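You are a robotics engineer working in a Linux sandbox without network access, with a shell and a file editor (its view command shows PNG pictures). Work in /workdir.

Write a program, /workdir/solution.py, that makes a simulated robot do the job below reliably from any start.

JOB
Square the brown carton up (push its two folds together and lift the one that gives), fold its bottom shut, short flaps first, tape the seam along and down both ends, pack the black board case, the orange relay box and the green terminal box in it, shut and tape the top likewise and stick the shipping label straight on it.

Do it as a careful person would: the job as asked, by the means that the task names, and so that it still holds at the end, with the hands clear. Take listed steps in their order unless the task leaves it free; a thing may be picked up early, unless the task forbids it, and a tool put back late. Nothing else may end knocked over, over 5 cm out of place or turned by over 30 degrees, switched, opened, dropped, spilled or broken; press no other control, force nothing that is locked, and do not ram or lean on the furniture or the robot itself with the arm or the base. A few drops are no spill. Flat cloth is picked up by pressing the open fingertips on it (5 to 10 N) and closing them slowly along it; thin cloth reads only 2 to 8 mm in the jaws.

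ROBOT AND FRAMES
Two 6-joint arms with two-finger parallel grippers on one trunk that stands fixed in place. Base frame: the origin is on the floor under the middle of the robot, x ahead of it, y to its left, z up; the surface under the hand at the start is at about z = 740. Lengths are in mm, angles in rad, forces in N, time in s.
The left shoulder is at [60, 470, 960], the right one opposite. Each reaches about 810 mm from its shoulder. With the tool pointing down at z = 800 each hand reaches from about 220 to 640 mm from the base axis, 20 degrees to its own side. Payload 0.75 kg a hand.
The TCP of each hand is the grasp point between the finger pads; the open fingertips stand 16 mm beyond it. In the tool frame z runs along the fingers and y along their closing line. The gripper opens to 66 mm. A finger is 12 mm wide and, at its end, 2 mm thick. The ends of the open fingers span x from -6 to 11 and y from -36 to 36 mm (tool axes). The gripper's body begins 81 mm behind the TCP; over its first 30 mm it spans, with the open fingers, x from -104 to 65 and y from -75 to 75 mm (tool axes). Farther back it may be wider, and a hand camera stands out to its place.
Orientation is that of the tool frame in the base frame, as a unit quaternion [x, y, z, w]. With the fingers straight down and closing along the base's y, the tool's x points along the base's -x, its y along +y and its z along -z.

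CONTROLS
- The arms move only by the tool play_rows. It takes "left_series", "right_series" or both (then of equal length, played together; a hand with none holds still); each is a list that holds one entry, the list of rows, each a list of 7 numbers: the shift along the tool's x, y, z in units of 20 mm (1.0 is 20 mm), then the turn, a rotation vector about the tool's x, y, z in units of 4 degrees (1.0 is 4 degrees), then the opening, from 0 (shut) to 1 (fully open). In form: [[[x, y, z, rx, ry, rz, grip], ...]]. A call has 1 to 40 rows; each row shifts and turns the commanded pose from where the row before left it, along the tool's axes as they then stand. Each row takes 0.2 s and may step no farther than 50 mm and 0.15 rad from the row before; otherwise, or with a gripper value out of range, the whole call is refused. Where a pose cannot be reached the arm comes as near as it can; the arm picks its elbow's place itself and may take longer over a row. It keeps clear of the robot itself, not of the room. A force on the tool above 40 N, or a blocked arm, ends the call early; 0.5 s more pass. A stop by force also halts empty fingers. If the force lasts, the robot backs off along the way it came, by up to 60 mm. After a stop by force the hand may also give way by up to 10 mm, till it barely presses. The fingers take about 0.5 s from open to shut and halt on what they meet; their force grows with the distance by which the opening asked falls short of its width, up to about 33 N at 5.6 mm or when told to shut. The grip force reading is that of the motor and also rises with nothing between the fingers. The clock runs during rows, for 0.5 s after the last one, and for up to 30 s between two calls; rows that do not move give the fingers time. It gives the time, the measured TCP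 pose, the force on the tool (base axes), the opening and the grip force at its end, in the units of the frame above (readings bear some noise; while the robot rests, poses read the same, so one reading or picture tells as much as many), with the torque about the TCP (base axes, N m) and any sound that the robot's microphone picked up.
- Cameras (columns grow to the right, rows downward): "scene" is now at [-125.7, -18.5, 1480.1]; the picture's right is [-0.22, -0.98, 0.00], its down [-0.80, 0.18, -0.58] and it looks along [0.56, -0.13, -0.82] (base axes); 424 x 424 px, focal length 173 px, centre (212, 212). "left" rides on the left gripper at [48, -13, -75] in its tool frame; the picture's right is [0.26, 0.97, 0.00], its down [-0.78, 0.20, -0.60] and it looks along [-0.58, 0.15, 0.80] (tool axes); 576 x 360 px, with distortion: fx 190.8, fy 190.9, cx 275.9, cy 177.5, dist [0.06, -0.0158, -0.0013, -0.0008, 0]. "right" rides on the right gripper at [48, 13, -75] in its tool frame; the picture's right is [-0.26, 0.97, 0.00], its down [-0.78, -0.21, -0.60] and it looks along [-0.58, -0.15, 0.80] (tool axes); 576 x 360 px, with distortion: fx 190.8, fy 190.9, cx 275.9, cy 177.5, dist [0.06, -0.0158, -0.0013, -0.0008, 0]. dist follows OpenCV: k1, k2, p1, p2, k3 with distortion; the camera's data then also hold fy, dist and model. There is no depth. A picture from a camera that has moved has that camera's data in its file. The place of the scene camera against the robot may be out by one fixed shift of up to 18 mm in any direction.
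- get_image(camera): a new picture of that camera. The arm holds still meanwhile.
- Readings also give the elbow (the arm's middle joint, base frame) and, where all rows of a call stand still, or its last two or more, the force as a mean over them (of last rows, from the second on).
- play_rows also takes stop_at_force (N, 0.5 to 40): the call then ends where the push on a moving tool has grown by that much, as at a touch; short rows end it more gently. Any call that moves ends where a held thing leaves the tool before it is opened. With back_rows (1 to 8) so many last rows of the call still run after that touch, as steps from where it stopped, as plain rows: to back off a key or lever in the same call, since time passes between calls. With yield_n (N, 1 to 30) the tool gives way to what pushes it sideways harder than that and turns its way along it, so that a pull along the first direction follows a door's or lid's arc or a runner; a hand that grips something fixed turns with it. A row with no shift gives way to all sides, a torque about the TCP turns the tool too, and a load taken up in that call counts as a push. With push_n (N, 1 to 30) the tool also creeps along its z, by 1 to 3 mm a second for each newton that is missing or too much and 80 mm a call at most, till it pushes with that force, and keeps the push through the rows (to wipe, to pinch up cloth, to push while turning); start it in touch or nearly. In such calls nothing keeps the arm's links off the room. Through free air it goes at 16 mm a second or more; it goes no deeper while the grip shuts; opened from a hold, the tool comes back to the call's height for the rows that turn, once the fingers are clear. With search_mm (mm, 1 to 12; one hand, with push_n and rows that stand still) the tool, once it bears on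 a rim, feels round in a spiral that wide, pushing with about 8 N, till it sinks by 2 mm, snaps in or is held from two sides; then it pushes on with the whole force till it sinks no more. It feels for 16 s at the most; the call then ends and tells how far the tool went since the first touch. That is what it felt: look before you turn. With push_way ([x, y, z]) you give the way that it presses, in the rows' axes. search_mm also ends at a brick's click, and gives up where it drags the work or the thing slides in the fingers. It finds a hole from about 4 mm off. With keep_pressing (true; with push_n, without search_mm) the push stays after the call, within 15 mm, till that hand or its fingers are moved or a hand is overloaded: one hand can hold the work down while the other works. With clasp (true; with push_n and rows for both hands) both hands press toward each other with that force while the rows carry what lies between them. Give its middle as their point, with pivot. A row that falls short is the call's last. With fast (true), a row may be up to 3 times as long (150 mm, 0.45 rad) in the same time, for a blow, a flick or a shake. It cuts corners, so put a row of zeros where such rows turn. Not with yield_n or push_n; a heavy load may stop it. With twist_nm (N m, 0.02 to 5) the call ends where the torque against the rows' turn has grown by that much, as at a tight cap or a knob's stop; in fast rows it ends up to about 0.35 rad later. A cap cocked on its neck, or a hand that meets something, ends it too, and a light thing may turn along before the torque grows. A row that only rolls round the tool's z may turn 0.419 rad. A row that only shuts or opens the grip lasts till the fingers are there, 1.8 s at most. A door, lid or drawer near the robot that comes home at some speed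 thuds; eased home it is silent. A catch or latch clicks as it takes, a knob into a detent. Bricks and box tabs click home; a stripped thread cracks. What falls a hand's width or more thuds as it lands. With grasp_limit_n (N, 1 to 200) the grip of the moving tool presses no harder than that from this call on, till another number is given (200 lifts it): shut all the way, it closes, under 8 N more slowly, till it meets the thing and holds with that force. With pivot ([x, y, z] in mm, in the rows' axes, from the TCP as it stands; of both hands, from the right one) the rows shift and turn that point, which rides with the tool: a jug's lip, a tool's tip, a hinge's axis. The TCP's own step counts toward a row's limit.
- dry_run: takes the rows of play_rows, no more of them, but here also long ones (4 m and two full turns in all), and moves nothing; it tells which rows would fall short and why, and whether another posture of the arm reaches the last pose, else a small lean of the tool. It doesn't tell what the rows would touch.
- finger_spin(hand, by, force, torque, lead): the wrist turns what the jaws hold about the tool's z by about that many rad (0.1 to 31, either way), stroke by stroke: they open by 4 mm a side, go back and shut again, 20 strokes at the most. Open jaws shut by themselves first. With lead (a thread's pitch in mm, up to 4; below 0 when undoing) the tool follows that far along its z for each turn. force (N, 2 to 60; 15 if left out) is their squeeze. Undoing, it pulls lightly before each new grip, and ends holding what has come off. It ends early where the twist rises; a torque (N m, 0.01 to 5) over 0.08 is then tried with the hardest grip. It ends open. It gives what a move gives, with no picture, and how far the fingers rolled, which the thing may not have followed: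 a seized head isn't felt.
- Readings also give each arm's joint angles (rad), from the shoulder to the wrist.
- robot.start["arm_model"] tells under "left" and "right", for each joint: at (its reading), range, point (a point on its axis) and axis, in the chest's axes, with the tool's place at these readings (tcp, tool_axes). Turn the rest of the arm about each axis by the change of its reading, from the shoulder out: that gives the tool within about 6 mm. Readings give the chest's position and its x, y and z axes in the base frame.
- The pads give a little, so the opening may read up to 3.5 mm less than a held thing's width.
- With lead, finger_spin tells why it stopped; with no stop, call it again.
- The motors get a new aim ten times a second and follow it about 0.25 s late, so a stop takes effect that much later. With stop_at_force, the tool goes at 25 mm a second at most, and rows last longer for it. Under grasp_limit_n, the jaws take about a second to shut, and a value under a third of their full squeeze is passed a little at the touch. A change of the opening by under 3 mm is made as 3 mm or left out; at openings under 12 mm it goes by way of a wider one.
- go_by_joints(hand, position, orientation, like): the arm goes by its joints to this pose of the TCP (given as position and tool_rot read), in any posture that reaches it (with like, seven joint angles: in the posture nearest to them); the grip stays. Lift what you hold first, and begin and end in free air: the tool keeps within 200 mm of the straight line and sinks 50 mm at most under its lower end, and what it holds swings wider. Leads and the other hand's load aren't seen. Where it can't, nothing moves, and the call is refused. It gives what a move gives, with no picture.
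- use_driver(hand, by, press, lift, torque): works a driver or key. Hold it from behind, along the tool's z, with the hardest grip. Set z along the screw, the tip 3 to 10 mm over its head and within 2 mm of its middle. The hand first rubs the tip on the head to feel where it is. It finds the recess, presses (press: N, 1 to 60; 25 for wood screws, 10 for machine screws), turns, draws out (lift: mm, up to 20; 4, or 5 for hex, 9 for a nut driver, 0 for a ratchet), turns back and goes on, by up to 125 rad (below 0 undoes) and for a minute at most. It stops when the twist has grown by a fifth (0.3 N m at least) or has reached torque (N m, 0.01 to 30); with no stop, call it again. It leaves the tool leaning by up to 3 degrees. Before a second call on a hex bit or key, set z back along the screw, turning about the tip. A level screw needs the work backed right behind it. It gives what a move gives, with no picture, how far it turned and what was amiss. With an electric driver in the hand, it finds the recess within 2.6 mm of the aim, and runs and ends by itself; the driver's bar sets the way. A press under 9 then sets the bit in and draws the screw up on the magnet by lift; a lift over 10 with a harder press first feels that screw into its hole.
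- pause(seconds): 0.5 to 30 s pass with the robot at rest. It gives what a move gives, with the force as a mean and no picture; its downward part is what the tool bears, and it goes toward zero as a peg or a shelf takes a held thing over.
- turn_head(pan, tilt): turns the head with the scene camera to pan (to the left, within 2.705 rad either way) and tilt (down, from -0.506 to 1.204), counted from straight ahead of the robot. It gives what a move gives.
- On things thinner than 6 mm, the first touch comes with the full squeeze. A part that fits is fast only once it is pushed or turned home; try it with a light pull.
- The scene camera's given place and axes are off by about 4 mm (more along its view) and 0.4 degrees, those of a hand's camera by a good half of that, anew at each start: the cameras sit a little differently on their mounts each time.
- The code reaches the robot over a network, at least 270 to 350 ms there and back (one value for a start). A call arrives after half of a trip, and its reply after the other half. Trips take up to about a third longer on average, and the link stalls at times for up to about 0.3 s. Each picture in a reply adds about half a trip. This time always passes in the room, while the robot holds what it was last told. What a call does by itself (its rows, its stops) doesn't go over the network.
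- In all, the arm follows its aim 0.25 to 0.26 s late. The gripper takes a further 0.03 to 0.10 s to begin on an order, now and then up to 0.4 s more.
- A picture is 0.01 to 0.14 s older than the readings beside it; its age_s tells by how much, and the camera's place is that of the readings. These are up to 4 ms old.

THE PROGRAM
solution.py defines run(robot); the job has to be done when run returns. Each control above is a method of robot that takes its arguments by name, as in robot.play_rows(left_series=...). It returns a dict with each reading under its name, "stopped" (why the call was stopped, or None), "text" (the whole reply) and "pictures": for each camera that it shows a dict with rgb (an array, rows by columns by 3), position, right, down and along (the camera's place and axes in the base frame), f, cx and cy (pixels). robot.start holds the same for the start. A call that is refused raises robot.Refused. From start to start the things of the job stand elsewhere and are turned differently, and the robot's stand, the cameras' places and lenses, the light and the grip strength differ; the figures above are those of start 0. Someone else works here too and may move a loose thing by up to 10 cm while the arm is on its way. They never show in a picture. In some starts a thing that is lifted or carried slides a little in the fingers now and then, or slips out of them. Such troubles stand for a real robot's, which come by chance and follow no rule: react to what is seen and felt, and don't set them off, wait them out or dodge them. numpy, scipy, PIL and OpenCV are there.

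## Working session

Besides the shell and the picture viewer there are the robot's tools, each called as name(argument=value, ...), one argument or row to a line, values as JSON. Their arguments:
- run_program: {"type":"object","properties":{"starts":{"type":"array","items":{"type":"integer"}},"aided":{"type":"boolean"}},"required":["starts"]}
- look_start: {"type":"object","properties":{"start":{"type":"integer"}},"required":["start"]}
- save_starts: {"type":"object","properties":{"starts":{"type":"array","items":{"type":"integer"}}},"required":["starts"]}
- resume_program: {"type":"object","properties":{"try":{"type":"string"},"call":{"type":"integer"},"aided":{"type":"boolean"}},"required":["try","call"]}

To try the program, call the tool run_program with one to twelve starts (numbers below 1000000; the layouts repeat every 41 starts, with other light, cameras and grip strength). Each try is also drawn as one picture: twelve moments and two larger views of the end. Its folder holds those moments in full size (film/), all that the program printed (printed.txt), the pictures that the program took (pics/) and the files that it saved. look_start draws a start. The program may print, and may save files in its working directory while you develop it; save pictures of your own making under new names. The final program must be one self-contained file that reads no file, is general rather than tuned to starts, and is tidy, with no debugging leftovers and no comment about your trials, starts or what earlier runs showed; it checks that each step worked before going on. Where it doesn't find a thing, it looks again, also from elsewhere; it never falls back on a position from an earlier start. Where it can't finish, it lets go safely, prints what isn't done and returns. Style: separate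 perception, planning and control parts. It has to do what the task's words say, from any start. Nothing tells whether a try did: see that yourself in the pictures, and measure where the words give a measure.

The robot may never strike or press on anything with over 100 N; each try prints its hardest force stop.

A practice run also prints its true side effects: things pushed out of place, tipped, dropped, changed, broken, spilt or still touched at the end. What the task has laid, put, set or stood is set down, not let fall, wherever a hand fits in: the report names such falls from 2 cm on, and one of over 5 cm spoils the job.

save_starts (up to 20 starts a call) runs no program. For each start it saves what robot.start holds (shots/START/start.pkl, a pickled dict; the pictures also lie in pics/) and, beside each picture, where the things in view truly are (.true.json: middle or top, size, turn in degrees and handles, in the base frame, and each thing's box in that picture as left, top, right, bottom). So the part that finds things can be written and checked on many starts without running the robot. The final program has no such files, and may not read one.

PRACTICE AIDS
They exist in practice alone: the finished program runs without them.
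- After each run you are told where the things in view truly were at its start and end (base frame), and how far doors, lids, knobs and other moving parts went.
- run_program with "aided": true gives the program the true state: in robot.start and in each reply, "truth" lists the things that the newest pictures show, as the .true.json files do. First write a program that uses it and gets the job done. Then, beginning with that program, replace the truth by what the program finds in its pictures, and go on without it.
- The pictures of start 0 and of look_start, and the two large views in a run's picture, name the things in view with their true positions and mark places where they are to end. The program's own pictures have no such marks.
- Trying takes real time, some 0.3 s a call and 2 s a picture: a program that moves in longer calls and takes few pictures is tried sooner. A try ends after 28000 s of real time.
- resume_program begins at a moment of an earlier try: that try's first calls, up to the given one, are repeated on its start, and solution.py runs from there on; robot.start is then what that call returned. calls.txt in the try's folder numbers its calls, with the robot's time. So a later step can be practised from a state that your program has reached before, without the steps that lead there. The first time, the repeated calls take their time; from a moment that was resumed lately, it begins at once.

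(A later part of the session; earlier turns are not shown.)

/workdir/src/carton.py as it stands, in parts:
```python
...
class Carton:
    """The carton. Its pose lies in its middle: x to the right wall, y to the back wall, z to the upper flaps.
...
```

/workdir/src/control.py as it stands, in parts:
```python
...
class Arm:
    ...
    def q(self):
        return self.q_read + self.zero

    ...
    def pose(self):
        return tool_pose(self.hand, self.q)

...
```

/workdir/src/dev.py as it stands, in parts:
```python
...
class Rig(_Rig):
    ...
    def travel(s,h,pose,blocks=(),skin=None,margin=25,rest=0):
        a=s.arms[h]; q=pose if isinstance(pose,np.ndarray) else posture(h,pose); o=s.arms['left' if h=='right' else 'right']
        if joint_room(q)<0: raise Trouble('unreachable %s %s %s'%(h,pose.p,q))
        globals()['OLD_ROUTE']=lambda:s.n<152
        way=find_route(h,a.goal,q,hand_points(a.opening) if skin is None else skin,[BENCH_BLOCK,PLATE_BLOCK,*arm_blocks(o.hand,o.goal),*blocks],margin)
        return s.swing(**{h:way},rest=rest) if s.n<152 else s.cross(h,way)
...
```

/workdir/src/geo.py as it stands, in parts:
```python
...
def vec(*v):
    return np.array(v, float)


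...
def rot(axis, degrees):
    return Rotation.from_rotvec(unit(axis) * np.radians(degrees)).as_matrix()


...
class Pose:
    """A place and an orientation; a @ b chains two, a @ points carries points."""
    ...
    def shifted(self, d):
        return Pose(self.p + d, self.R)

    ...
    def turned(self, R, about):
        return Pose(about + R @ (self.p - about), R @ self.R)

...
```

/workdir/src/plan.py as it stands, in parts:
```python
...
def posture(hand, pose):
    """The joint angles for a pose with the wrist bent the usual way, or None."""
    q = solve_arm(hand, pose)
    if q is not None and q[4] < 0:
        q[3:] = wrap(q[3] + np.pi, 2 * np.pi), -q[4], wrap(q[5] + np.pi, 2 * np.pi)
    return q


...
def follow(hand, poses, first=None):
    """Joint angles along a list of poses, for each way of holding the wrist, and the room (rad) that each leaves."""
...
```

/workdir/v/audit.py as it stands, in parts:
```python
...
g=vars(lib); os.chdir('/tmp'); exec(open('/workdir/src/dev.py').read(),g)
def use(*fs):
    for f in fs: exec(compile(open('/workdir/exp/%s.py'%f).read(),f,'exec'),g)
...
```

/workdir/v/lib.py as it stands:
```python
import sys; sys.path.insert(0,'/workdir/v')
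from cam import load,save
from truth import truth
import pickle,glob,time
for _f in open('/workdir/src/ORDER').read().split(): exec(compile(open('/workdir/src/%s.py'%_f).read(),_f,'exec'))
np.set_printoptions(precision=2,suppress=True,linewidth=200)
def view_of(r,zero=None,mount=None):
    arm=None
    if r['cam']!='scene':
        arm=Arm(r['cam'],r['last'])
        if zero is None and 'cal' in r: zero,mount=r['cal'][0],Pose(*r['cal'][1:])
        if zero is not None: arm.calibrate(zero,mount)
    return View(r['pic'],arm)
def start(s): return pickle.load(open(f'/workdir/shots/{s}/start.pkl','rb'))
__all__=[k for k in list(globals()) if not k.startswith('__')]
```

```bash
cd /workdir && cat exp/turn.py exp/e30.py exp/pack.py exp/e31.py; cat v/dry.py v/show.py lg lgg v/audit.py v/a5.py
```

```text
def turn_ways(c,end,N=10,op=66,lean=14):
    """c bottom-up; end: upright pose (x to the right wall)"""
    G0=c.pose@Pose(R=rot(X,180))
    def at(u,up,push=N,gap=0):
        a=np.radians(180*u); P=G0.toward(end@Pose(R=rot(X,180)),u)@Pose(R=rot(X,180*u))
        P.p[2]=740+up+(124 if u<.5 else 49.6)*abs(np.cos(a))+78.2*np.sin(a)
        return {h:clasp(P@Pose(12*Z,rot(X,20*(h=='left'))),lean*(2*u-1),gap,push,op)[h] for h in HANDS}
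    return at
def turn_over(b,c,end):
    at=turn_ways(c,end)
    b.move(**at(0,0,0,15)); b.move(**at(0,0,0),pace=6); b.move(**at(0,0)); b.move(**at(0,15),pace=6); b.pic('scene')
    for us in np.linspace(0,1,21)[1:].reshape(4,5): b.move(**ways([at(u,15) for u in us]),pace=10,turn=3)
    b.move(**at(1,1),pace=4); b.move(**at(1,1,0)); b.move(**at(1,25,0,30),pace=8); b.pic('scene')
def splay(b,c,sides={'left':FRONT,'right':BACK},s=-62,top=60):
    def P(h,f,M=1,off=0):
        side=sides[h]; F=c.flap(side,f); n=c.wall(side).R[:,2]; u=-c.pose.R[:,0]*SENSE[h]
        z=-n*np.tan(np.radians(20))+u*np.tan(np.radians(50 if h=='left' else 25))-Z; R=axes(z,x=-c.pose.R[:,1]); k=R.T@-F.R[:,2]
        at=F@vec(s*(F.R[:,0]@c.pose.R[:,0]),60,1.6+off)
        return Pose(at-R@vec(2+6*np.tanh(4*k[0]),2*np.tanh(4*k[1]),16),R),-F.R[:,2]*M*.52/60*1000*np.clip(-f/12,0,1)
    for h in HANDS:
        room,path=follow(h,[P(h,0,0,14)[0].shifted(40*Z),P(h,0)[0],P(h,-top)[0]]); log(h,room,np.degrees(path[0]),np.degrees(path[-1]))
        b.move(**{h:0}); b.travel(h,path[0],c.blocks()+HIGH,margin=20)
    b.move(**{h:P(h,0,0,14) for h in HANDS},pace=10); b.settle(*HANDS); b.pic('scene')
    for fs in ((0,-12,-24),(-36,-48),(-top,)): b.move(**{h:[P(h,f) for f in fs] for h in HANDS},pace=6)
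    b.pic('scene'); b.move(**{h:[P(h,f,M) for f,M in ((-50,.4),(-35,0),(-15,0))] for h in HANDS},pace=6)
    b.move(**{h:b.arms[h].target.shifted(50*Z) for h in HANDS}); b.pic('scene')
exec(open('/workdir/exp/p1.py').read())
exec(open('/workdir/exp/turn.py').read())
PACK=Pose((385,-205,789.6),rot(Z,-65))
def part2(b):
    c,d,G=part1(b)
    c=level(true_carton(b,d),864)
    at=turn_ways(c,Pose((385,-150,790),rot(Z,-65)),8,56,32)
    if not b.robot.n>b.robot.call-9: pass
    for h in HANDS:
        P=clasp(c.pose@Pose(R=rot(X,180))@Pose(10*Z,rot(X,20*(h=='left'))),-32,30,0,56)[h][0]
        room,path=follow(h,[P]+[at(u,15)[h][0] for u in np.linspace(0,1,13)])
        b.move(**{h:56}); b.travel(h,path[0],c.blocks()+HIGH,margin=20)
    b.settle(*HANDS); b.pic('left','right')
    turn_over(b,c,PACK)
    if dry(b) and b.robot.call<160: globals()["true_carton"]=lambda *a,**k:Carton(PACK,90,(0,)*4,(90,)*4)
    c=level(true_carton(b,d,True),789.6)
    splay(b,c)
    c=level(true_carton(b,d,True),789.6)
    return c,d,G
def run(robot):
    b=Rig(robot); part2(b)
BOXES={'black board case':(120,54,26),'orange relay box':(82,50,34),'green terminal box':(72,46,30)}
def true_box(b,n,d): t=b.T[n]; return Pose(vec(*t['centre'][:2],t['foot_top_z'][0])+d,rot(Z,t['yaw']))
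def box_block(B,size): return B@Pose(size[2]/2*Z),vec(*size)/2
def others(b,d,skip=None):
    t=b.T['label feeder']
    return [box_block(true_box(b,n,d),s) for n,s in BOXES.items() if n!=skip]+[box_block(true_box(b,'label feeder',d),t['size']),block((620,-500,700),(900,100,1010))]+gun_blocks(Pose(b.T['blue tape gun']['centre'],rot(Z,b.T['blue tape gun']['yaw'])).shifted(d))
def grasp(end,tilt,camera,offset,up=12):
    dd=end*X; return tip(-dd*offset+up*Z,-Z*np.cos(np.radians(tilt))-dd*np.sin(np.radians(tilt)),x=camera*dd)
def hold_back(b,c,blocks,s=-30,lean=25):
    P=pinch(c,BACK,s*(c.flap(BACK,0).R[:,0]@c.pose.R[:,0]),lean*(c.flap(BACK,0).R[:,0]@c.pose.R[:,0]))
    room,path=follow('right',[P.shifted(45*Z),P]); log('hold',room,np.degrees(path[0]))
    b.move(right=30); b.travel('right',path[0],blocks,margin=20); b.settle('right'); b.move(right=P,pace=8); b.move(right=0,rest=3)
    return c.pose.inv()@P
def splay1(b,c,blocks,s=-45,top=60):
    n=c.wall(FRONT).R[:,2]; u=c.pose.R[:,0]; R=axes(-n*np.tan(np.radians(5))+u*np.tan(np.radians(46))-Z,x=-n)
    def P(f,M=1,off=0):
        F=c.flap(FRONT,f); k=R.T@-F.R[:,2]; at=F@vec(s*(F.R[:,0]@u),62,1.6+off)
        return Pose(at-R@vec(2+6*np.tanh(4*k[0]),2*np.tanh(4*k[1]),16),R),-F.R[:,2]*M*.52/62*1000*np.clip(-f/12,0,1)
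    room,path=follow('left',[P(0,0,18)[0].shifted(40*Z),P(0)[0],P(-top)[0]]); log('splay',room,np.degrees(path[0]),np.degrees(path[-1]))
    b.move(left=0); b.travel('left',path[0],blocks,margin=20); b.settle('left'); b.move(left=P(0,0,18),pace=10)
    for fs in ((0,-12,-24),(-36,-48),(-top,)): w=[P(f) for f in fs]; b.move(left=w,right=[-f*vec(1,1,0)-6*Z for _,f in w],pace=6)
    b.pic('scene'); w=[P(f,M) for f,M in ((-50,.4),(-35,0),(-15,0))]; b.move(left=w,right=[-f*vec(1,1,0) for _,f in w],pace=6)
    b.move(left=b.left.target.shifted(50*Z))
def pick(b,h,P,w,blocks):
    room,path=follow(h,[P.shifted(60*Z),P]); b.move(**{h:66}); b.travel(h,path[0],blocks,margin=20); b.settle(h); b.pic(h)
    b.move(**{h:P.shifted(28*Z)},pace=10); b.settle(h); b.move(**{h:P},pace=6); b.move(**{h:0},rest=2); b.move(**{h:(P.shifted(45*Z),1.5*Z)},pace=10)
def held_skin(g,size): p,h=box_block(g.inv(),size); return np.vstack([hand_points(size[1]),p@(h*_grid((-1,1,5),(-1,1,3),(-1,1,2)))])
SHARED=Pose((335,-35,740),rot(Z,155))
def hand_over(b,n,d,c):
    size=BOXES[n]; B=true_box(b,n,d); blocks=c.blocks()+others(b,d,n); best=(-9,)
    for end,tilt,cam,off in itertools.product((1,-1),(15,25,35,45),(1,-1),(0,-12)):
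        g=grasp(end,tilt,cam,off,9); S=SHARED@Pose(R=rot(Z,90-90*end)); r1,p1=follow('left',[(B@g).shifted(60*Z),B@g]); r2,p2=follow('left',[(S@g).shifted(60*Z),S@g])
        if min(r1,r2)<.1: continue
        cl=min(clearance('left',p[-1],hand_points(66,False),blocks+[BENCH_BLOCK]) for p in (p1,p2))
        score=min(min(r1,r2,.4)*100,cl*2,np.degrees(min(p1[-1][2],p2[-1][2]))-45)-tilt*.2+off*.2-10*(p1[0][4]<0)-10*(p2[0][4]<0)
        if score>best[0]: best=(score,g,S,p2[0],(end,tilt,cam,off))
    _,g,S,q,what=best; log(n,best[0],what)
    pick(b,'left',B@g,size[1],blocks+[box_block(B,size)])
    b.travel('left',q,blocks,held_skin(g,size),margin=15); b.move(left=(S@g).shifted(12*Z),pace=10); b.settle('left'); b.move(left=S@g,pace=4); b.move(left=(66,0*Z),rest=2); b.move(left=(S@g).shifted(60*Z))
    b.travel('left',PARK,blocks); b.pic('scene'); log(b.T[n])
    return S
def pack(b,n,d,c,x,lean,S=None):
    size=BOXES[n]; B=S if dry(b) else true_box(b,n,d); blocks=c.blocks()+others(b,d,n); off=size[0]/2-16
    end=1 if B.R[0,0]>0 else -1; g=grasp(end,22,1,off)
    pick(b,'right',B@g,size[1],blocks+[box_block(B,size)])
    floor=c.pose@Pose((0,0,-43.2))
    def at(x,lean,up):
        Q=Pose((0,-47+off,0),rot(Z,90*end)); T=(Q@g)@vec(2,0,16); Q=Q.turned(rot(Y,-lean),T); low=min((Q@(vec(*size)*vec(a,k,0)/2))[2] for a in (1,-1) for k in (1,-1))
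        return floor@Q.shifted(vec(x,0,up-low))@g
    way=[at(0,0,190),at(0,0,45),at(x*.5,lean*.8,25),at(x,lean,10),at(x,lean,2)]
    room,path=follow('right',way); log('pack',room,np.degrees(path[0]),np.degrees(path[-1]),[round(clearance('right',q,hand_points(size[1]),c.blocks())) for q in path])
    b.travel('right',path[0],blocks,held_skin(g,size),margin=20); b.move(right=1.5*Z); b.settle('right'); b.pic('right')
    b.move(right=way[1],pace=10); b.pic('right'); b.move(right=way[2:4],pace=6,turn=3); b.move(right=way[4],pace=4); b.move(right=(min(66,size[1]+12),0*Z),rest=3)
    b.move(right=way[4].backed(28),pace=6); b.move(right=[way[1],way[0]],pace=12); b.pic('right'); log(b.T[n],c.pose.inv()@(vec(*b.T[n]['centre'])+d))
s=open('/workdir/exp/e30.py').read(); exec(s[:s.index("    splay(b,c)")]+"    return c,d,G\n")
exec(open('/workdir/exp/pack.py').read())
WORK=Pose((380,-155,789.6),rot(Z,-65)); PACK2=Pose((380,-250,789.6),rot(Z,-70))
def part3(b):
    c,d,G=part2(b)
    for a in b.arms.values(): a.trim[:]=0
    def tc(P,up=(0,0,0,0)): return Carton(P,90,up,(90,)*4) if dry(b) else level(true_carton(b,d,True),789.6)
    b.move(left=b.left.target.shifted(vec(-30,60,60)))
    g=hold_back(b,c,c.blocks()+others(b,d)); b.move(right=WORK@g,pace=8); b.pic('scene'); c=tc(WORK)
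    splay1(b,c,c.blocks()+others(b,d)); b.travel('left',PARK,c.blocks()+others(b,d))
    b.move(right=PACK2@g,pace=8,turn=2); b.move(right=30,rest=2); b.move(right=b.right.target.shifted(50*Z)); b.pic('scene'); c=tc(PACK2,(-32,0,0,0))
    for n,x,lean in zip(BOXES,(-66,66,0),(-22,22,0)):
        S=hand_over(b,n,d,c); pack(b,n,d,c,x,lean,S); c=tc(PACK2,(-32,0,0,0))
    return c,d,G
def run(robot):
    b=Rig(robot); part3(b)
# dry.py : run solution.py offline, on the recorded prefix, then with an ideal fake robot
import sys,os,re
os.chdir('/tmp'); src=open('/workdir/solution.py').read(); g={}
exec(compile(src,'solution.py','exec'),g)
np=g['np']; m=re.search(r"Replay\(robot,'(.*)',(\d+)\)",src)
class Fake:
    Refused=RuntimeError
    def __getattr__(s,name):
        def f(**kw):
            b=g['_b']; r={k:v for k,v in b.last.items() if k!='pictures'}; r['stopped']=None; r['text']=''
            for h,a in b.arms.items():
                q=a.goal-a.zero; P=g['tool_pose'](h,q); r[h+'_joint angles']=np.insert(q,2,0); r[h+'_position']=P.p; r[h+'_tool_rot']=g['Rotation'].from_matrix(P.R).as_quat()
            if name=='get_image': r['pictures']=R.start['pictures']
            return r
        return f
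init=g['Rig'].__init__
def hook(s,r): g['_b']=s; init(s,r)
g['Rig'].__init__=hook
if 'inhand' in src or 1: g['DRY']=True
R=g['Replay'](Fake(),m.group(1),int(m.group(2)))
try: g['_run'](R)
finally:
    L=open('/tmp/log.txt').read().split('\n'); i=[k for k,l in enumerate(L) if l.startswith('#%s '%m.group(2))]
    print('\n'.join(l[:170] for l in L[i[0] if i else 0:] if not l.startswith('#') or len(sys.argv)>1)); print(L[-2][:100])
import sys,pickle,glob,numpy as np,cv2
# show.py run cols scale [indices]
sys.path.insert(0,'/workdir/v')
from cam import load
run=sys.argv[1]; rec=load(run); cols=int(sys.argv[2]); sc=float(sys.argv[3])
idx=range(len(rec))
if len(sys.argv)>4:
    idx=[]
    for a in sys.argv[4:]:
        if ':' in a: x,y=a.split(':'); idx+=list(range(len(rec)))[slice(int(x) if x else None,int(y) if y else None)]
        elif a.lstrip('-').isdigit(): idx.append(int(a)%len(rec))
        else: idx+=[i for i,r in enumerate(rec) if a in r['tag'] or a==r['cam']]
W,H=int(576*sc),int(360*sc); ims=[]
for i in idx:
    r=rec[i]; p=r['pic']; im=p['rgb']
    if isinstance(im,bytes): im=cv2.imdecode(np.frombuffer(im,np.uint8),1)
    if r['cam']=='scene':
        d=np.array([400,-150,850.])-p['position']; z=d@p['along']; u=p['cx']+p['f']*(d@p['right'])/z; v=p['cy']+p['f']*(d@p['down'])/z
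        k=W/(p['f']*1000/z); M=np.array([[k,0,W/2-k*u],[0,k,H/2-k*v]]); im=cv2.warpAffine(im,M,(W,H),flags=cv2.INTER_CUBIC)
    else:
        im=cv2.resize(im[::-1,::-1] if p['down'][2]>-.3 else im,(W,H),interpolation=cv2.INTER_CUBIC if sc>1 else cv2.INTER_AREA)
    im=np.ascontiguousarray(im); cv2.putText(im,f"{i} #{r['n']} {r['cam'][0]} {r['tag']}",(4,14),0,.5,(255,255,0),1,cv2.LINE_AA); ims.append(im)
while len(ims)%cols: ims.append(np.zeros((H,W,3),np.uint8))
cv2.imwrite('v/a.png',np.vstack([np.hstack(ims[i:i+cols]) for i in range(0,len(ims),cols)])[:,:,::-1]); print(run,len(rec))
#!/bin/bash
# lg [from-call] [run]
cd /workdir; date +%T; if [ -n "$2" ]; then d=$(ls -d runs/$2* | tail -1); else d=$(ls -d runs/* | sort -t/ -k2 -n | tail -1); fi; echo $d
awk -v n=${1:-0} '/^#[0-9]+/{split($1,a,"#"); if(a[2]+0>=n) on=1} on||n==0' $d/log.txt | sed 's/ Rw=[0-9.]*//; s/  */ /g' | cut -c1-170; tail -5 $d/printed.txt
#!/bin/bash
/workdir/lg $1 $2 | awk '/^ grip/{printf " %s",$0;next}{printf "\n%s",$0}' | sed 's/grip//; s/roller//; s/|gun ([-0-9 ]*) y[-0-9]* t[0-9]*//; s/ g21.8//' | grep -v ' pic '
"""kinematic audit: ideal robot, reports tight postures"""
import sys,os; sys.path.insert(0,'/workdir/v')
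from lib import *
import lib, traceback
g=vars(lib); os.chdir('/tmp'); exec(open('/workdir/src/dev.py').read(),g)
def use(*fs):
    for f in fs: exec(compile(open('/workdir/exp/%s.py'%f).read(),f,'exec'),g)
class Ideal(g['Rig']):
    def __init__(s):
        class R: start=start(17); n=0; call=0
        super().__init__(R); s.rows=[]; s.line=0
    def play(s,paths,rest=0,**k):
        fr=[f for f in traceback.extract_stack() if f.filename not in('control','plan','<string>') and 'audit' not in f.filename][-1]; s.robot.n+=1
        for step in zip(*paths.values()):
            for h,(q,o,p) in zip(paths,step): a=s.arms[h]; a.goal=q; a.q_read=q-a.zero; a.opening=a.gap=o; a.push=p
            s.rows.append(((fr.filename[-8:],fr.lineno),set(paths),{h:(a.goal,a.opening) for h,a in s.arms.items()},sys._getframe(1).f_code.co_name))
        return True
    def look(s,c): return None
    def call(s,*a,**k): return {}
    def report(s,verbose=False):
        out={}
        for where,hs,st,kind in s.rows:
            for h in hs:
                q,o=st[h]; w=arm_chain(h,q)[1]-SHOULDER[h]; oh='left' if h=='right' else 'right'
                v=vec(np.degrees(min((q-JOINT_LOW).min(),(JOINT_HIGH-q).min())),np.degrees(q[2]),np.degrees(abs(q[4])) if kind=='move' else 99,np.hypot(*w[:2]),clearance(h,q,hand_points(o),arm_blocks(oh,st[oh][0])),clearance(h,q,hand_points(o,False),[BENCH_BLOCK,PLATE_BLOCK]))
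                out[where,h]=np.minimum(out.get((where,h),v),v)
        lim=vec(9,60,14,190,15,12); names='lim q3 q5 axis other bench'.split(); res=[]
        for (where,h),v in out.items():
            bad=' '.join('%s=%.0f'%(n,x) for n,x,l in zip(names,v,lim) if x<l or verbose)
            if bad: res.append('%s:%d%s %s'%(*where,h[0].upper(),bad))
        return res
g['DRY']=True
def put(b,h,q,o=0): a=b.arms[h]; a.goal=q; a.q_read=q; a.opening=o
from audit import *
use('sq','turn')
for yaw in (-58,-65,-75):
    c=Carton(Pose((380,-155,864),rot(Z,yaw)),90,(90,)*4); end=Pose((380,-155,790),rot(Z,yaw))
    at=g['turn_ways'](c,end)
    for h in HANDS:
        room,path=follow(h,[at(u,15)[h][0] for u in np.linspace(0,1,13)]); p=np.degrees(path); print(yaw,h,'%.2f'%room,p.min(0).round(),p.max(0).round())
```

```bash
cd /workdir && sed -i "s/raise Trouble('unreachable %s %s %s'%(h,pose.p,q))/raise Trouble('unreachable %s %s'%(h,q))/" src/dev.py && cat > v/a6.py <<'E'
from audit import *
use('sq','gun','pack')
for yaw in (-70,-80,-90,-100):
  for y in (-220,-250,-280):
    c=Carton(Pose((380,y,789.6),rot(Z,yaw)),90,(-32,0,0,0),(90,)*4); out=[]
    for cam in (1,-1):
      for (n,size),x,lean in zip(g['BOXES'].items(),(-66,66,0),(-22,22,0)):
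        off=size[0]/2-16; gg=g['grasp'](1,22,1,off); floor=c.pose@Pose((0,0,-43.2),rot(Z,90-90*cam))
        def at(x,lean,up):
            Q=Pose((0,-47+off,0),rot(Z,90)); T=(Q@gg)@vec(2,0,16); Q=Q.turned(rot(Y,-lean),T); low=min((Q@(vec(*size)*vec(a,k,0)/2))[2] for a in (1,-1) for k in (1,-1))
            return floor@Q.shifted(vec(x,0,up-low))@gg
        way=[at(0,0,190),at(0,0,45),at(x*.5,lean*.8,25),at(x,lean,10),at(x,lean,2)]
        room,path=follow('right',way); out.append('%.2f/%.0f'%(room,np.degrees(min(q[2] for q in path if q is not None))))
    print(yaw,y,out)
E
timeout 200 python3 v/a6.py 2>&1 || (cd v && timeout 200 python3 a6.py)
```

```text
-70 -220 ['0.02/88', '0.15/88', '0.14/88', '0.33/103', '0.16/103', '0.22/103']
-70 -250 ['-0.00/92', '0.10/92', '0.09/92', '0.29/107', '0.17/107', '0.17/107']
-70 -280 ['-0.02/97', '0.05/97', '0.04/97', '0.25/111', '0.19/111', '0.12/111']
-80 -220 ['0.08/88', '0.28/88', '0.26/88', '0.38/103', '0.07/103', '0.28/103']
-80 -250 ['0.06/93', '0.23/93', '0.21/93', '0.34/107', '0.08/107', '0.22/107']
-80 -280 ['0.04/97', '0.17/97', '0.16/97', '0.29/111', '0.10/111', '0.17/111']
-90 -220 ['0.13/89', '0.41/89', '0.39/89', '0.45/102', '0.01/102', '0.35/102']
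-90 -250 ['0.11/94', '0.36/94', '0.33/94', '0.40/106', '-0.01/106', '0.29/106']
-90 -280 ['0.09/97', '0.30/97', '0.28/97', '0.35/110', '0.00/110', '0.24/110']
-100 -220 ['0.18/90', '0.54/90', '0.51/90', '0.52/101', '0.04/101', '0.42/101']
-100 -250 ['0.16/94', '0.49/94', '0.45/94', '0.47/105', '-0.02/105', '0.37/105']
-100 -280 ['0.14/98', '0.43/98', '0.39/98', '0.42/109', '-0.06/109', '0.31/109']
```

```bash
cd /workdir && sed -i 's/PACK2=Pose((380,-250,789.6),rot(Z,-70))/PACK2=Pose((385,-250,789.6),rot(Z,-95))/' exp/e31.py && ./mk exp/e31.py 050_start17 165 && timeout 280 python3 v/dry.py 2>&1 | tail -30
```

```text
22:41:23
carton [ 389.9 -206.   790. ] [ -0.   0. -67.] 91.7 [ 1.  -0.  -0.2  0. ] [90.  89.7 90.  89.7]
hold 0.690835144080056 [ 29.5  28.   73.5  25.5  77.  -89.4]
splay 0.2264669690390115 [66.1 33.6 73.5  5.9 27.  85.6] [ 74.3  40.4  75.2 -10.2  18.7 106.1]
black board case 22.374595146141978 (1, 15, -1, -12)
{'name': 'black board case', 'centre': [479.0, 236.0, 753.0], 'size': [120.0, 54.0, 26.0], 'yaw': 173.0, 'tilt': 0, 'foot_top_z': [740.0, 766.0]}
pack 0.13624419602698135 [  31.3   14.1   92.8 -167.2  -91.1   34.5] [  30.3   32.8  105.4 -142.5  -55.1    5.4] [79, 59, 34, 20, 19, 19, 19, 16, 5, 1]
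{'name': 'black board case', 'centre': [479.0, 236.0, 753.0], 'size': [120.0, 54.0, 26.0], 'yaw': 173.0, 'tilt': 0, 'foot_top_z': [740.0, 766.0]} [-495.1   49.6  -36.6]
orange relay box 33.0 (1, 35, 1, 0)
{'name': 'orange relay box', 'centre': [369.0, 71.0, 757.0], 'size': [82.0, 50.0, 34.0], 'yaw': 174.0, 'tilt': 0, 'foot_top_z': [740.0, 774.0]}
pack 0.4186320731516302 [  31.3   14.1   92.8   12.8   91.1 -145.5] [  32.3   34.3  102.6   -2.9   73.7 -136.7] [79, 59, 34, 20, 19, 19, 19, 15, 4, 0]
{'name': 'orange relay box', 'centre': [369.0, 71.0, 757.0], 'size': [82.0, 50.0, 34.0], 'yaw': 174.0, 'tilt': 0, 'foot_top_z': [740.0, 774.0]} [-321.2  -45.6  -32.6]
green terminal box 33.0 (1, 35, 1, 0)
{'name': 'green terminal box', 'centre': [341.0, 196.0, 755.0], 'size': [72.0, 46.0, 30.0], 'yaw': 75.0, 'tilt': 0, 'foot_top_z': [740.0, 770.0]}
pack 0.38940480190972426 [  31.3   14.1   92.8   12.8   91.1 -145.5] [  31.3   32.8  104.    14.6   62.  -152.7] [79, 59, 34, 20, 19, 19, 10, 6]
{'name': 'green terminal box', 'centre': [341.0, 196.0, 755.0], 'size': [72.0, 46.0, 30.0], 'yaw': 75.0, 'tilt': 0, 'foot_top_z': [740.0, 770.0]} [-443.2  -84.4  -34.6]

{'name': 'green terminal box', 'centre': [341.0, 196.0, 755.0], 'size': [72.0, 46.0, 30.0], 'yaw': 7
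```

resume_program(
  try="050_start17",
  call=165,
  aided=true,
)

```text
start 17: the program crashed; ended at 548 s after 53 calls; force stops 0; side effects: sp boards is still touched; picture: runs/053_start17/film.png
truly, at the start (base frame, mm): brown carton middle [425.0, -135.0, 742.0], turned -90.0 degrees; black board case middle [479.0, 236.0, 753.0], turned 173.0 degrees; brown carton inside top [383.0, -135.0, 818.0], turned -90.0 degrees; orange relay box middle [367.0, 69.0, 757.0], turned 174.0 degrees; green terminal box middle [341.0, 196.0, 755.0], turned 75.0 degrees; shipping label middle [535.0, 110.0, 815.0], turned -90.0 degrees; brown carton back bottom flap middle [339.0, -285.0, 751.0], turned to 0.0 degrees (shut 90.0, open 0.0); brown carton front bottom flap middle [339.0, -135.0, 742.0], turned to 0.0 degrees (shut 90.0, open 0.0); brown carton back wall middle [425.0, -285.0, 751.0], turned to 178.0 degrees (shut 90.0, open 0.0); brown carton left bottom flap middle [343.0, -100.0, 748.0], turned to 0.0 degrees (shut 90.0, open 0.0); brown carton left wall middle [425.0, -100.0, 748.0], turned to 2.0 degrees (shut 90.0, open 0.0); brown carton back top flap middle [511.0, -285.0, 751.0], turned to 0.0 degrees (shut 90.0, open 0.0); brown carton front top flap middle [511.0, -135.0, 742.0], turned to 0.0 degrees (shut 90.0, open 0.0); brown carton left top flap middle [507.0, -100.0, 748.0], turned to 0.0 degrees (shut 90.0, open 0.0); label feeder middle [561.0, 110.0, 777.0], turned -90.0 degrees; blue tape gun middle [449.0, -533.0, 769.0], turned 5.0 degrees
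truly, at the end (base frame, mm): brown carton middle [459.0, -257.0, 790.0], turned -95.0 degrees; black board case middle [569.0, -32.0, 1050.0], turned 112.0 degrees; brown carton inside top [383.0, -250.0, 748.0], turned -95.0 degrees; orange relay box middle [369.0, 71.0, 757.0], turned 174.0 degrees; green terminal box middle [341.0, 196.0, 755.0], turned 75.0 degrees; shipping label middle [535.0, 110.0, 815.0], turned -90.0 degrees; brown carton left top flap middle [392.0, -141.0, 873.0], turned to 0.0 degrees (shut 90.0, open 0.0); label feeder middle [561.0, 110.0, 777.0], turned -90.0 degrees; brown carton front top flap middle [459.0, -257.0, 877.0], turned to -0.3 degrees (shut 90.0, open 0.0); brown carton left wall middle [392.0, -141.0, 790.0], turned to 88.2 degrees (shut 90.0, open 0.0); brown carton left bottom flap middle [390.0, -179.0, 746.0], turned to 89.7 degrees (shut 90.0, open 0.0); carton leaflet middle [774.0, -210.0, 873.0], turned -90.0 degrees; brown carton back top flap middle [285.0, -246.0, 870.0], turned to -32.3 degrees (shut 90.0, open 0.0); brown carton front bottom flap middle [421.0, -253.0, 742.0], turned to 89.9 degrees (shut 90.0, open 0.0); brown carton back wall middle [306.0, -248.0, 790.0], turned to 91.8 degrees (shut 90.0, open 0.0); brown carton right top flap middle [373.0, -364.0, 873.0], turned to -0.0 degrees (shut 90.0, open 0.0)
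truly, parts that move: brown carton back bottom flap turns from 90 (shut) to 0 (open) degrees: 0 at the start, 0 to 90.1 on the way, 90 at the end; brown carton front bottom flap turns from 90 (shut) to 0 (open) degrees: 0 at the start, 0 to 90.1 on the way, 89.9 at the end; brown carton back wall turns from 90 (shut) to 0 (open) degrees: 178 at the start, 91.7 to 178 on the way, 91.8 at the end; brown carton left bottom flap turns from 90 (shut) to 0 (open) degrees: 0 at the start, 0 to 89.8 on the way, 89.7 at the end; brown carton left wall turns from 90 (shut) to 0 (open) degrees: 2 at the start, 2 to 88.3 on the way, 88.2 at the end; brown carton back top flap turns from 90 (shut) to 0 (open) degrees: 0 at the start, -64.2 to 2 on the way, -32.3 at the end; brown carton front top flap turns from 90 (shut) to 0 (open) degrees: 0 at the start, -1.9 to 0.6 on the way, -0.3 at the end; brown carton left top flap turns from 90 (shut) to 0 (open) degrees: 0 at the start, 0 to 0 on the way, 0 at the end
Traceback (most recent call last):
  File "solution.py", line 969, in run
    def run(robot): _run(Replay(robot,'050_start17',165))
                    ~~~~^^^^^^^^^^^^^^^^^^^^^^^^^^^^^^^^^
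  File "solution.py", line 966, in run
    b=Rig(robot); part3(b)
                  ~~~~~^^^
  File "solution.py", line 963, in part3
    S=hand_over(b,n,d,c); pack(b,n,d,c,x,lean,S); c=tc(PACK2,(-32,0,0,0))
                          ~~~~^^^^^^^^^^^^^^^^^^
  File "<string>", line 52, in pack
  File "solution.py", line 884, in travel
    return s.swing(**{h:way},rest=rest) if s.n<152 else s.cross(h,way)
                                                        ~~~~~~~^^^^^^^
  File "solution.py", line 385, in cross
    self.call("go_by_joints", hand=hand, position=arm.aim.p.tolist(), like=np.insert(q - arm.zero, 2, 0).tolist(),
    ~~~~~~~~~^^^^^^^^^^^^^^^^^^^^^^^^^^^^^^^^^^^^^^^^^^^^^^^^^^^^^^^^^^^^^^^^^^^^^^^^^^^^^^^^^^^^^^^^^^^^^^^^^^^^^
  File "solution.py", line 855, in call
    r=_Rig.call(s,name,**kw); s.note(r)
  File "solution.py", line 290, in call
    reply = getattr(self.robot, name)(**arguments)
  File "solution.py", line 822, in f
    else: r=getattr(s.robot,name)(**kw)
            ~~~~~~~~~~~~~~~~~~~~~^^^^^^
Refused: it found no way there; nothing moved
```

```bash
cd /workdir && ./lg 165 && python3 v/show.py last 3 0.6 -8:
```

```text
22:45:39
runs/053_start17
#165 pic scene 
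carton [ 389.9 -206. 790. ] [ -0. 0. -67.] 91.7 [ 1. -0. -0.2 0. ] [90. 89.7 90. 89.7]
#166 L(286 -3 890) e(-2 -3 3)0 F(4 -6 -8) 
hold 0.690835144080056 [ 29.5 28. 73.5 25.5 77. -89.4]
#167 R(454 -350 830) e(1 -1 3)1 F(-0 0 -4) g29.6 
#168 R(453 -154 958) e(2 -1 2)0 F(-0 1 3) g29.6 
#169 R(451 -153 956) e(0 -0 -0)0 F(2 1 2) g29.6 
#170 R(449 -153 912) e(-2 -1 1)1 F(1 -0 4) g29.6 
#171 R(449 -152 911) e(-1 0 0)0 F(1 1 4) g2.4 
#172 R(438 -101 912) e(-1 -2 1)0 F(-11 -8 0) g2.4 |carton (450 -126 790) y-65 t90 
#173 pic scene 
carton [ 380. -157.2 790. ] [ -0. 0. -65.2] 91.7 [ 1. -0. -0.1 0. ] [90. 89.7 90. 89.7]
splay 0.23657149920463252 [66.2 34.4 72.1 6.1 27.6 85.3] [ 74.3 41.1 73.9 -9.3 19.3 105.1]
#174 L(286 -2 891) e(-2 -2 4)0 F(2 -2 -7) 
#175 L(316 -45 1056) e(-2 -2 0)0 F(-6 8 -2) 
#176 L(321 -102 993) e(1 1 -1)0 F(-6 10 -1) 
#177 L(313 -128 950) e(-1 1 -0)0 F(-5 13 -1) 
#178 L(314 -128 911) e(0 0 0)0 F(1 -2 4) 
#179 L(271 -149 903) e(-4 -1 -4)1 F(4 12 4) R(440 -100 912) e(1 -0 0)0 F(-4 -3 8) g2.4 BT=-28 
#180 L(251 -158 887) e(-5 -2 -6)1 F(1 12 5) R(440 -100 912) e(1 -0 1)1 F(-6 -4 6) g2.4 BT=-54 
#181 L(245 -162 878) e(-3 -2 -4)0 F(4 2 7) R(440 -100 912) e(1 -0 1)1 F(0 0 8) g2.4 BT=-64 
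#182 pic scene 
#183 L(283 -144 910) e(-0 -1 0)0 F(5 -15 -4) R(440 -100 911) e(1 -0 0)0 F(6 2 4) g2.4 BT=-32 
#184 L(284 -143 960) e(1 1 0)0 F(1 -1 -7) 
#185 L(323 496 1268) e(-1 -0 0)0 F(4 2 7) 
#186 R(462 -230 912) e(-2 1 1)1 F(10 4 -3) g2.4 |carton (459 -257 790) y-95 t90 
#187 R(461 -231 912) e(-2 1 1)0 F(10 4 -2) g30.3 
#188 R(462 -232 960) e(-1 -1 -1)0 F(3 1 -5) g30.3 
#189 pic scene 
carton [ 381.1 -249.6 790. ] [ -0. 0. -95.1] 91.8 [-32.3 -0. -0.3 0. ] [90. 89.7 89.9 89.7]
black board case 22.374595146141978 (1, 15, -1, -12)
#190 L(323 496 1266) e(-1 -0 -2)1 F(2 -1 2) 
#191 L(470 252 849) e(10 11 25)10 F(2 -1 5) 
#192 L(460 242 824) e(1 1 0)0 F(2 -1 4) 
#193 pic left 
#194 L(460 241 793) e(0 -0 1)0 F(2 -1 4) 
#195 L(459 241 764) e(-1 -0 -0)0 F(2 -1 3) 
#196 L(459 241 764) e(-0 -0 0)0 F(0 1 5) g53.4 
#197 L(459 241 809) e(-1 0 0)0 F(0 0 -9) g53.4 
#198 L(320 -26 822) e(1 1 -2)0 F(-4 12 1) g53.4 
#199 L(320 -27 776) e(1 1 -0)0 F(-0 -2 2) g53.4 
#200 L(319 -27 765) e(0 0 1)0 F(-3 7 7) g53.4 
#201 L(318 -26 762) e(-0 1 -2)0 F(-3 4 4) 
#202 L(319 -28 825) e(0 -1 1)0 F(2 -3 -6) 
#203 L(348 483 1259) e(24 -14 -9)10 F(6 -1 8) 
#204 L(323 495 1269) e(-1 -1 1)0 F(5 1 7) 
#205 pic scene 
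{'name': 'black board case', 'centre': [336.0, -35.0, 753.0], 'size': [120.0, 54.0, 26.0], 'yaw': 155.0, 'tilt': 0, 'foot_top_z': [740.0, 766.0]}
#206 R(464 -234 969) e(-0 -2 8)0 F(-5 -2 -2) 
#207 R(296 -17 829) e(-2 -2 1)0 F(-1 -3 3) 
#208 R(299 -13 828) e(1 2 1)0 F(-8 -9 2) 
#209 R(298 -17 827) e(-1 -2 -0)1 F(9 12 -5) 
#210 R(300 -15 828) e(1 0 1)1 F(-8 -10 3) 
#211 pic right 
#212 R(300 -15 796) e(2 0 1)0 F(1 0 3) 
#213 R(298 -16 795) e(-0 -1 -0)0 F(10 12 -5) 
#214 R(297 -18 766) e(-1 -3 -1)1 F(-3 -6 4) 
#215 R(298 -17 766) e(-1 -2 -1)1 F(-5 -8 5) g53.4 
#216 R(299 -15 813) e(0 0 1)0 F(4 5 -7) g53.4 
pack 0.13873701511882208 [ 31.7 13.5 93.7 -167. -90.7 34.9] [ 30.6 32.4 106.3 -142.1 -54.6 5.4] [79, 60, 34, 20, 19, 19, 19, 16, 5, 1]
#217 R(537 3 1038) e(-1 0 -3)1 F(8 10 -5) g53.4 
           ~~~~~~~~~~~~^^
Refused: it found no way there; nothing moved
last 31
```

View /workdir/v/a.png

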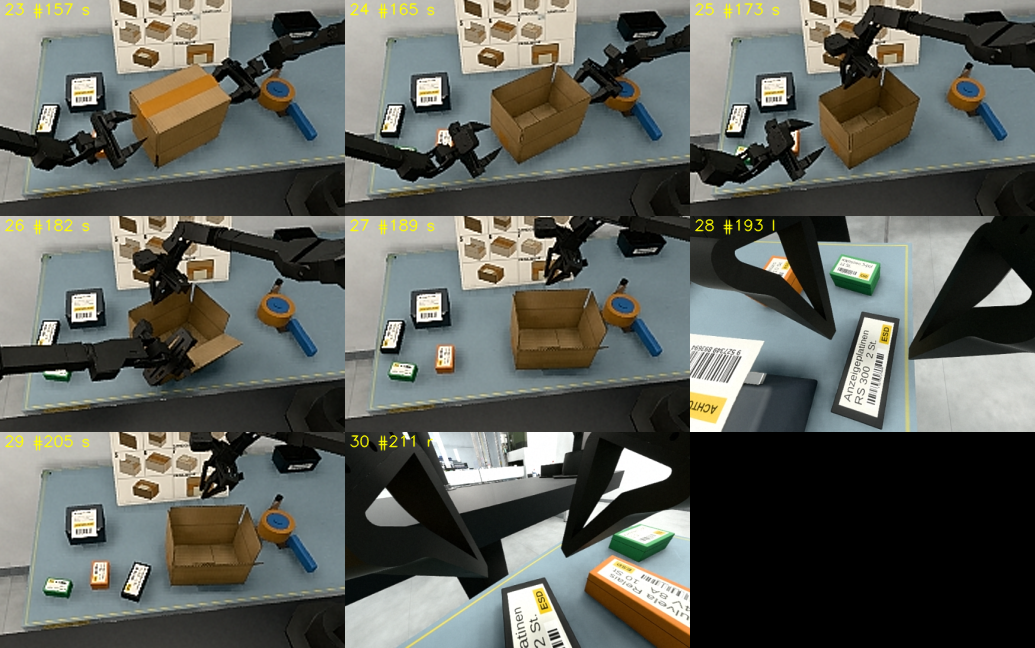

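```bash
cd /workdir && cat > v/a6.py <<'E'
from audit import *
use('sq','gun','pack')
for yaw in (-90,-100,-110):
  for y in (-220,-250):
    c=Carton(Pose((385,y,789.6),rot(Z,yaw)),90,(-32,0,0,0),(90,)*4); out=[]
    for tilt in (22,15):
      for (n,size),x,lean in zip(g['BOXES'].items(),(-66,66,0),(-22,22,0)):
        off=size[0]/2-16; gg=g['grasp'](1,tilt,1,off); floor=c.pose@Pose((0,0,-43.2))
        def at(x,lean,up):
            Q=Pose((0,-47+off,0),rot(Z,90)); T=(Q@gg)@vec(2,0,16); Q=Q.turned(rot(Y,-lean),T); low=min((Q@(vec(*size)*vec(a,k,0)/2))[2] for a in (1,-1) for k in (1,-1))
            return floor@Q.shifted(vec(x,0,up-low))@gg
        way=[at(0,0,190),at(0,0,45),at(x*.5,lean*.8,25),at(x,lean,10),at(x,lean,2)]
        room,path=follow('right',way,posture('right',way[0])); out.append('%.2f'%room+str(np.degrees(path[-1][3:]).round()))
    print(yaw,y,*out)
E
timeout 200 python3 v/a6.py 2>&1
```

```text
-90 -220 0.02[  36.   58. -174.] 0.41[  -4.   76. -138.] 0.38[  14.   65. -153.] 0.03[  36.   48. -173.] 0.46[  -8.   70. -135.] 0.44[  11.   57. -150.]
-90 -250 -0.04[  36.   57. -177.] 0.35[  -5.   74. -140.] 0.33[  13.   63. -156.] -0.05[  37.   48. -178.] 0.40[  -9.   67. -137.] 0.38[  10.   55. -153.]
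-100 -220 0.12[  40.   53. -168.] 0.54[   1.   76. -131.] 0.51[  17.   62. -146.] 0.15[  39.   44. -166.] 0.61[  -3.   70. -127.] 0.58[  13.   55. -142.]
-100 -250 0.06[  39.   53. -172.] 0.48[  -0.   74. -133.] 0.45[  16.   61. -149.] 0.07[  40.   44. -171.] 0.55[  -5.   68. -130.] 0.52[  13.   53. -145.]
-110 -220 0.23[  43.   48. -162.] 0.60[   6.   75. -124.] 0.63[  21.   60. -139.] 0.28[  41.   39. -159.] 0.64[   2.   71. -120.] 0.68[  16.   53. -134.]
-110 -250 0.15[  43.   48. -166.] 0.61[   5.   73. -127.] 0.57[  20.   58. -142.] 0.19[  42.   39. -164.] 0.68[  -0.   68. -123.] 0.66[  15.   52. -137.]
```

```bash
cd /workdir && sed -i 's/PACK2=Pose((385,-250,789.6),rot(Z,-95))/PACK2=Pose((385,-255,789.6),rot(Z,-110))/' exp/e31.py && sed -i "s/room,path=follow('right',way); log('pack'/room,path=follow('right',way,posture('right',way[0])); log('pack'/" exp/pack.py && ./mk exp/e31.py 053_start17 185 && timeout 280 python3 v/dry.py 2>&1 | grep -v "^{" | tail -30
```

```text
22:46:12
black board case 22.374595146141978 (1, 15, -1, -12)
pack 0.1403554370525284 [  29.9   12.6   95.    16.7   87.1 -133.1] [  29.    31.6  108.    43.2   48.3 -166.9] [79, 59, 34, 20, 19, 19, 19, 16, 5, 1]
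orange relay box 33.0 (1, 35, 1, 0)
pack 0.6005789634680707 [  29.9   12.6   95.    16.7   87.1 -133.1] [  30.7   33.5  104.3    4.2   72.7 -127.3] [79, 59, 34, 20, 19, 19, 19, 15, 4, 0]
green terminal box 33.0 (1, 35, 1, 0)
pack 0.5594637050577673 [  29.9   12.6   95.    16.7   87.1 -133.1] [  29.9   31.7  106.2   19.7   58.2 -142.9] [79, 59, 34, 20, 19, 19, 10, 6]
```

resume_program(
  try="053_start17",
  call=185,
  aided=true,
)

```text
start 17: the program ran to its end; ended at 737 s after 119 calls; force stops 0; side effects: none; picture: runs/054_start17/film.png
truly, at the start (base frame, mm): brown carton middle [425.0, -135.0, 742.0], turned -90.0 degrees; black board case middle [479.0, 236.0, 753.0], turned 173.0 degrees; brown carton inside top [383.0, -135.0, 818.0], turned -90.0 degrees; orange relay box middle [367.0, 69.0, 757.0], turned 174.0 degrees; green terminal box middle [341.0, 196.0, 755.0], turned 75.0 degrees; shipping label middle [535.0, 110.0, 815.0], turned -90.0 degrees; brown carton back bottom flap middle [339.0, -285.0, 751.0], turned to 0.0 degrees (shut 90.0, open 0.0); brown carton front bottom flap middle [339.0, -135.0, 742.0], turned to 0.0 degrees (shut 90.0, open 0.0); brown carton back wall middle [425.0, -285.0, 751.0], turned to 178.0 degrees (shut 90.0, open 0.0); brown carton left bottom flap middle [343.0, -100.0, 748.0], turned to 0.0 degrees (shut 90.0, open 0.0); brown carton left wall middle [425.0, -100.0, 748.0], turned to 2.0 degrees (shut 90.0, open 0.0); brown carton back top flap middle [511.0, -285.0, 751.0], turned to 0.0 degrees (shut 90.0, open 0.0); brown carton front top flap middle [511.0, -135.0, 742.0], turned to 0.0 degrees (shut 90.0, open 0.0); brown carton left top flap middle [507.0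, -100.0, 748.0], turned to 0.0 degrees (shut 90.0, open 0.0); label feeder middle [561.0, 110.0, 777.0], turned -90.0 degrees; blue tape gun middle [449.0, -533.0, 769.0], turned 5.0 degrees
truly, at the end (base frame, mm): brown carton middle [455.0, -280.0, 790.0], turned -110.0 degrees; black board case middle [405.0, -187.0, 760.0], turned 158.0 degrees; brown carton inside top [383.0, -255.0, 748.0], turned -110.0 degrees; orange relay box middle [335.0, -313.0, 764.0], turned 159.0 degrees; green terminal box middle [354.0, -246.0, 759.0], turned 160.0 degrees; shipping label middle [535.0, 110.0, 815.0], turned -90.0 degrees; brown carton back top flap middle [290.0, -226.0, 870.0], turned to -32.3 degrees (shut 90.0, open 0.0); brown carton left top flap middle [419.0, -151.0, 873.0], turned to 0.0 degrees (shut 90.0, open 0.0); brown carton front top flap middle [455.0, -280.0, 877.0], turned to -0.3 degrees (shut 90.0, open 0.0); brown carton right top flap middle [345.0, -362.0, 873.0], turned to -0.0 degrees (shut 90.0, open 0.0); brown carton back wall middle [309.0, -233.0, 790.0], turned to 91.8 degrees (shut 90.0, open 0.0); brown carton left wall middle [420.0, -151.0, 790.0], turned to 88.2 degrees (shut 90.0, open 0.0); brown carton right wall middle [345.0, -362.0, 790.0], turned to 88.2 degrees (shut 90.0, open 0.0); brown carton back bottom flap middle [345.0, -246.0, 742.0], turned to 89.8 degrees (shut 90.0, open 0.0); brown carton left bottom flap middle [408.0, -188.0, 746.0], turned to 89.7 degrees (shut 90.0, open 0.0); brown carton right bottom flap middle [357.0, -326.0, 746.0], turned to 89.7 degrees (shut 90.0, open 0.0)
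truly, parts that move: brown carton back bottom flap turns from 90 (shut) to 0 (open) degrees: 0 at the start, 0 to 89.8 on the way, 89.8 at the end; brown carton front bottom flap turns from 90 (shut) to 0 (open) degrees: 0 at the start, 0 to 90 on the way, 89.9 at the end; brown carton back wall turns from 90 (shut) to 0 (open) degrees: 178 at the start, 91.7 to 178 on the way, 91.8 at the end; brown carton left bottom flap turns from 90 (shut) to 0 (open) degrees: 0 at the start, 0 to 89.7 on the way, 89.7 at the end; brown carton left wall turns from 90 (shut) to 0 (open) degrees: 2 at the start, 2 to 88.3 on the way, 88.2 at the end; brown carton back top flap turns from 90 (shut) to 0 (open) degrees: 0 at the start, -64.2 to 1 on the way, -32.3 at the end; brown carton front top flap turns from 90 (shut) to 0 (open) degrees: 0 at the start, -1.9 to 0.6 on the way, -0.3 at the end; brown carton left top flap turns from 90 (shut) to 0 (open) degrees: 0 at the start, 0 to 0 on the way, 0 at the end
```

```bash
cd /workdir && ./lg 213 | cut -c1-130 | awk 'NR<24 || NR>72' && python3 v/show.py last 3 0.6 -12:
```

```text
22:52:58
runs/054_start17
#213 R(296 -17 767) e(-2 -0 -1)0 F(-6 -9 5) g53.4 
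#214 R(298 -16 812) e(-1 1 -1)0 F(2 3 -8) g53.4 
pack 0.13892690032818278 [ 30.4 12.1 95.7 16.8 86.8 -132.8] [ 29.6 31.3 108.7 43.5 47.8 -167. ] [79, 60, 34, 20, 19, 19, 19, 16, 5
#215 R(341 -240 961) e(1 -1 -3)1 F(10 6 -2) g53.4 
#216 R(341 -240 961) e(1 -1 -3)1 F(9 4 -4) g53.4 
#217 R(341 -238 965) e(0 0 1)0 F(8 5 -2) g53.4 
#218 pic right 
#219 R(341 -238 821) e(0 1 2)1 F(1 0 2) g53.4 
#220 pic right 
#221 R(362 -180 796) e(2 2 3)1 F(-1 -2 2) g53.4 
#222 R(363 -180 788) e(2 2 4)1 F(-2 -2 3) g53.4 
#223 R(363 -180 787) e(2 2 3)1 F(0 0 3) 
#224 R(369 -192 811) e(1 3 3)1 F(4 2 -6) 
#225 R(341 -237 966) e(1 2 2)0 F(1 2 -5) 
#226 pic right 
{'name': 'black board case', 'centre': [405.0, -187.0, 760.0], 'size': [120.0, 54.0, 26.0], 'yaw': 158.0, 'tilt': 0, 'foot_top_z':
carton [ 380.7 -253.3 790. ] [ -0. 0. -109.9] 91.8 [-32.3 -0. -0.3 0. ] [89.8 89.7 89.9 89.7]
orange relay box 33.0 (1, 35, 1, 0)
#227 L(322 495 1266) e(-3 -2 -1)0 F(0 0 -2) 
#228 L(361 74 823) e(1 -1 -0)0 F(-0 -2 4) 
#229 pic left 
#274 L(339 207 807) e(-2 1 -1)1 F(4 -2 -8) g45.2 
#275 L(329 -32 821) e(1 0 -2)1 F(-2 5 2) g45.2 
#276 L(328 -30 772) e(0 2 -3)1 F(-3 8 4) g45.2 
#277 L(329 -31 774) e(1 1 -1)0 F(2 -8 -8) g45.2 
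#278 L(330 -33 778) e(2 -1 3)1 F(5 -14 -8) g45.2 
#279 L(327 -31 774) e(-2 1 -2)1 F(-0 4 2) g45.2 
#280 L(328 -30 763) e(-0 1 -0)0 F(-4 9 5) g45.2 
#281 L(327 -33 763) e(-1 -1 -0)1 F(-1 2 3) 
#282 L(328 -32 824) e(-0 -0 1)0 F(2 -3 -7) 
#283 L(323 495 1267) e(-1 -1 -1)0 F(4 -1 6) 
#284 pic scene 
{'name': 'green terminal box', 'centre': [337.0, -36.0, 755.0], 'size': [72.0, 46.0, 30.0], 'yaw': 156.0, 'tilt': 0, 'foot_top_z':
#285 R(343 -239 971) e(2 -0 7)1 F(1 1 -1) 
#286 R(320 -25 831) e(-1 2 4)1 F(1 1 4) 
#287 R(321 -27 827) e(-0 -0 -1)0 F(-8 -9 1) 
#288 pic right 
#289 R(321 -27 795) e(-0 -0 -1)0 F(1 1 4) 
#290 R(320 -29 765) e(-2 -2 -2)1 F(-4 -4 3) 
#291 R(321 -28 765) e(-0 -1 -3)0 F(-6 -6 3) g45.2 
#292 R(322 -27 812) e(1 0 -0)0 F(2 3 -6) g45.2 
pack 0.5621645390075956 [ 30.4 12.1 95.7 16.8 86.8 -132.8] [ 30.4 31.4 106.9 19.9 57.8 -142.8] [79, 60, 34, 20, 19, 19, 11, 6]
#293 R(342 -239 962) e(2 -0 -2)1 F(10 6 -2) g45.2 
#294 R(342 -239 963) e(1 -1 -1)1 F(11 7 -2) g45.2 
#295 R(341 -238 964) e(1 1 -0)0 F(9 4 -3) g45.2 
#296 pic right 
#297 R(339 -238 820) e(-2 0 1)1 F(0 -0 4) g45.2 
#298 pic right 
#299 R(340 -239 785) e(-1 -0 1)0 F(1 0 3) g45.2 
#300 R(339 -239 778) e(-1 -1 2)0 F(-1 -1 2) g45.2 
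#301 R(339 -239 776) e(-1 -0 0)0 F(-0 -0 4) g58.1 
#302 R(350 -241 803) e(-0 1 1)0 F(0 0 -7) g58.1 
#303 R(340 -238 964) e(-1 1 0)0 F(1 1 -5) g58.1 
#304 pic right 
{'name': 'green terminal box', 'centre': [354.0, -246.0, 759.0], 'size': [72.0, 46.0, 30.0], 'yaw': 160.0, 'tilt': 0, 'foot_top_z'
carton [ 380.7 -253.3 790. ] [ -0. 0. -109.9] 91.8 [-32.3 -0. -0.3 0. ] [89.8 89.7 89.9 89.7]
last 46
```

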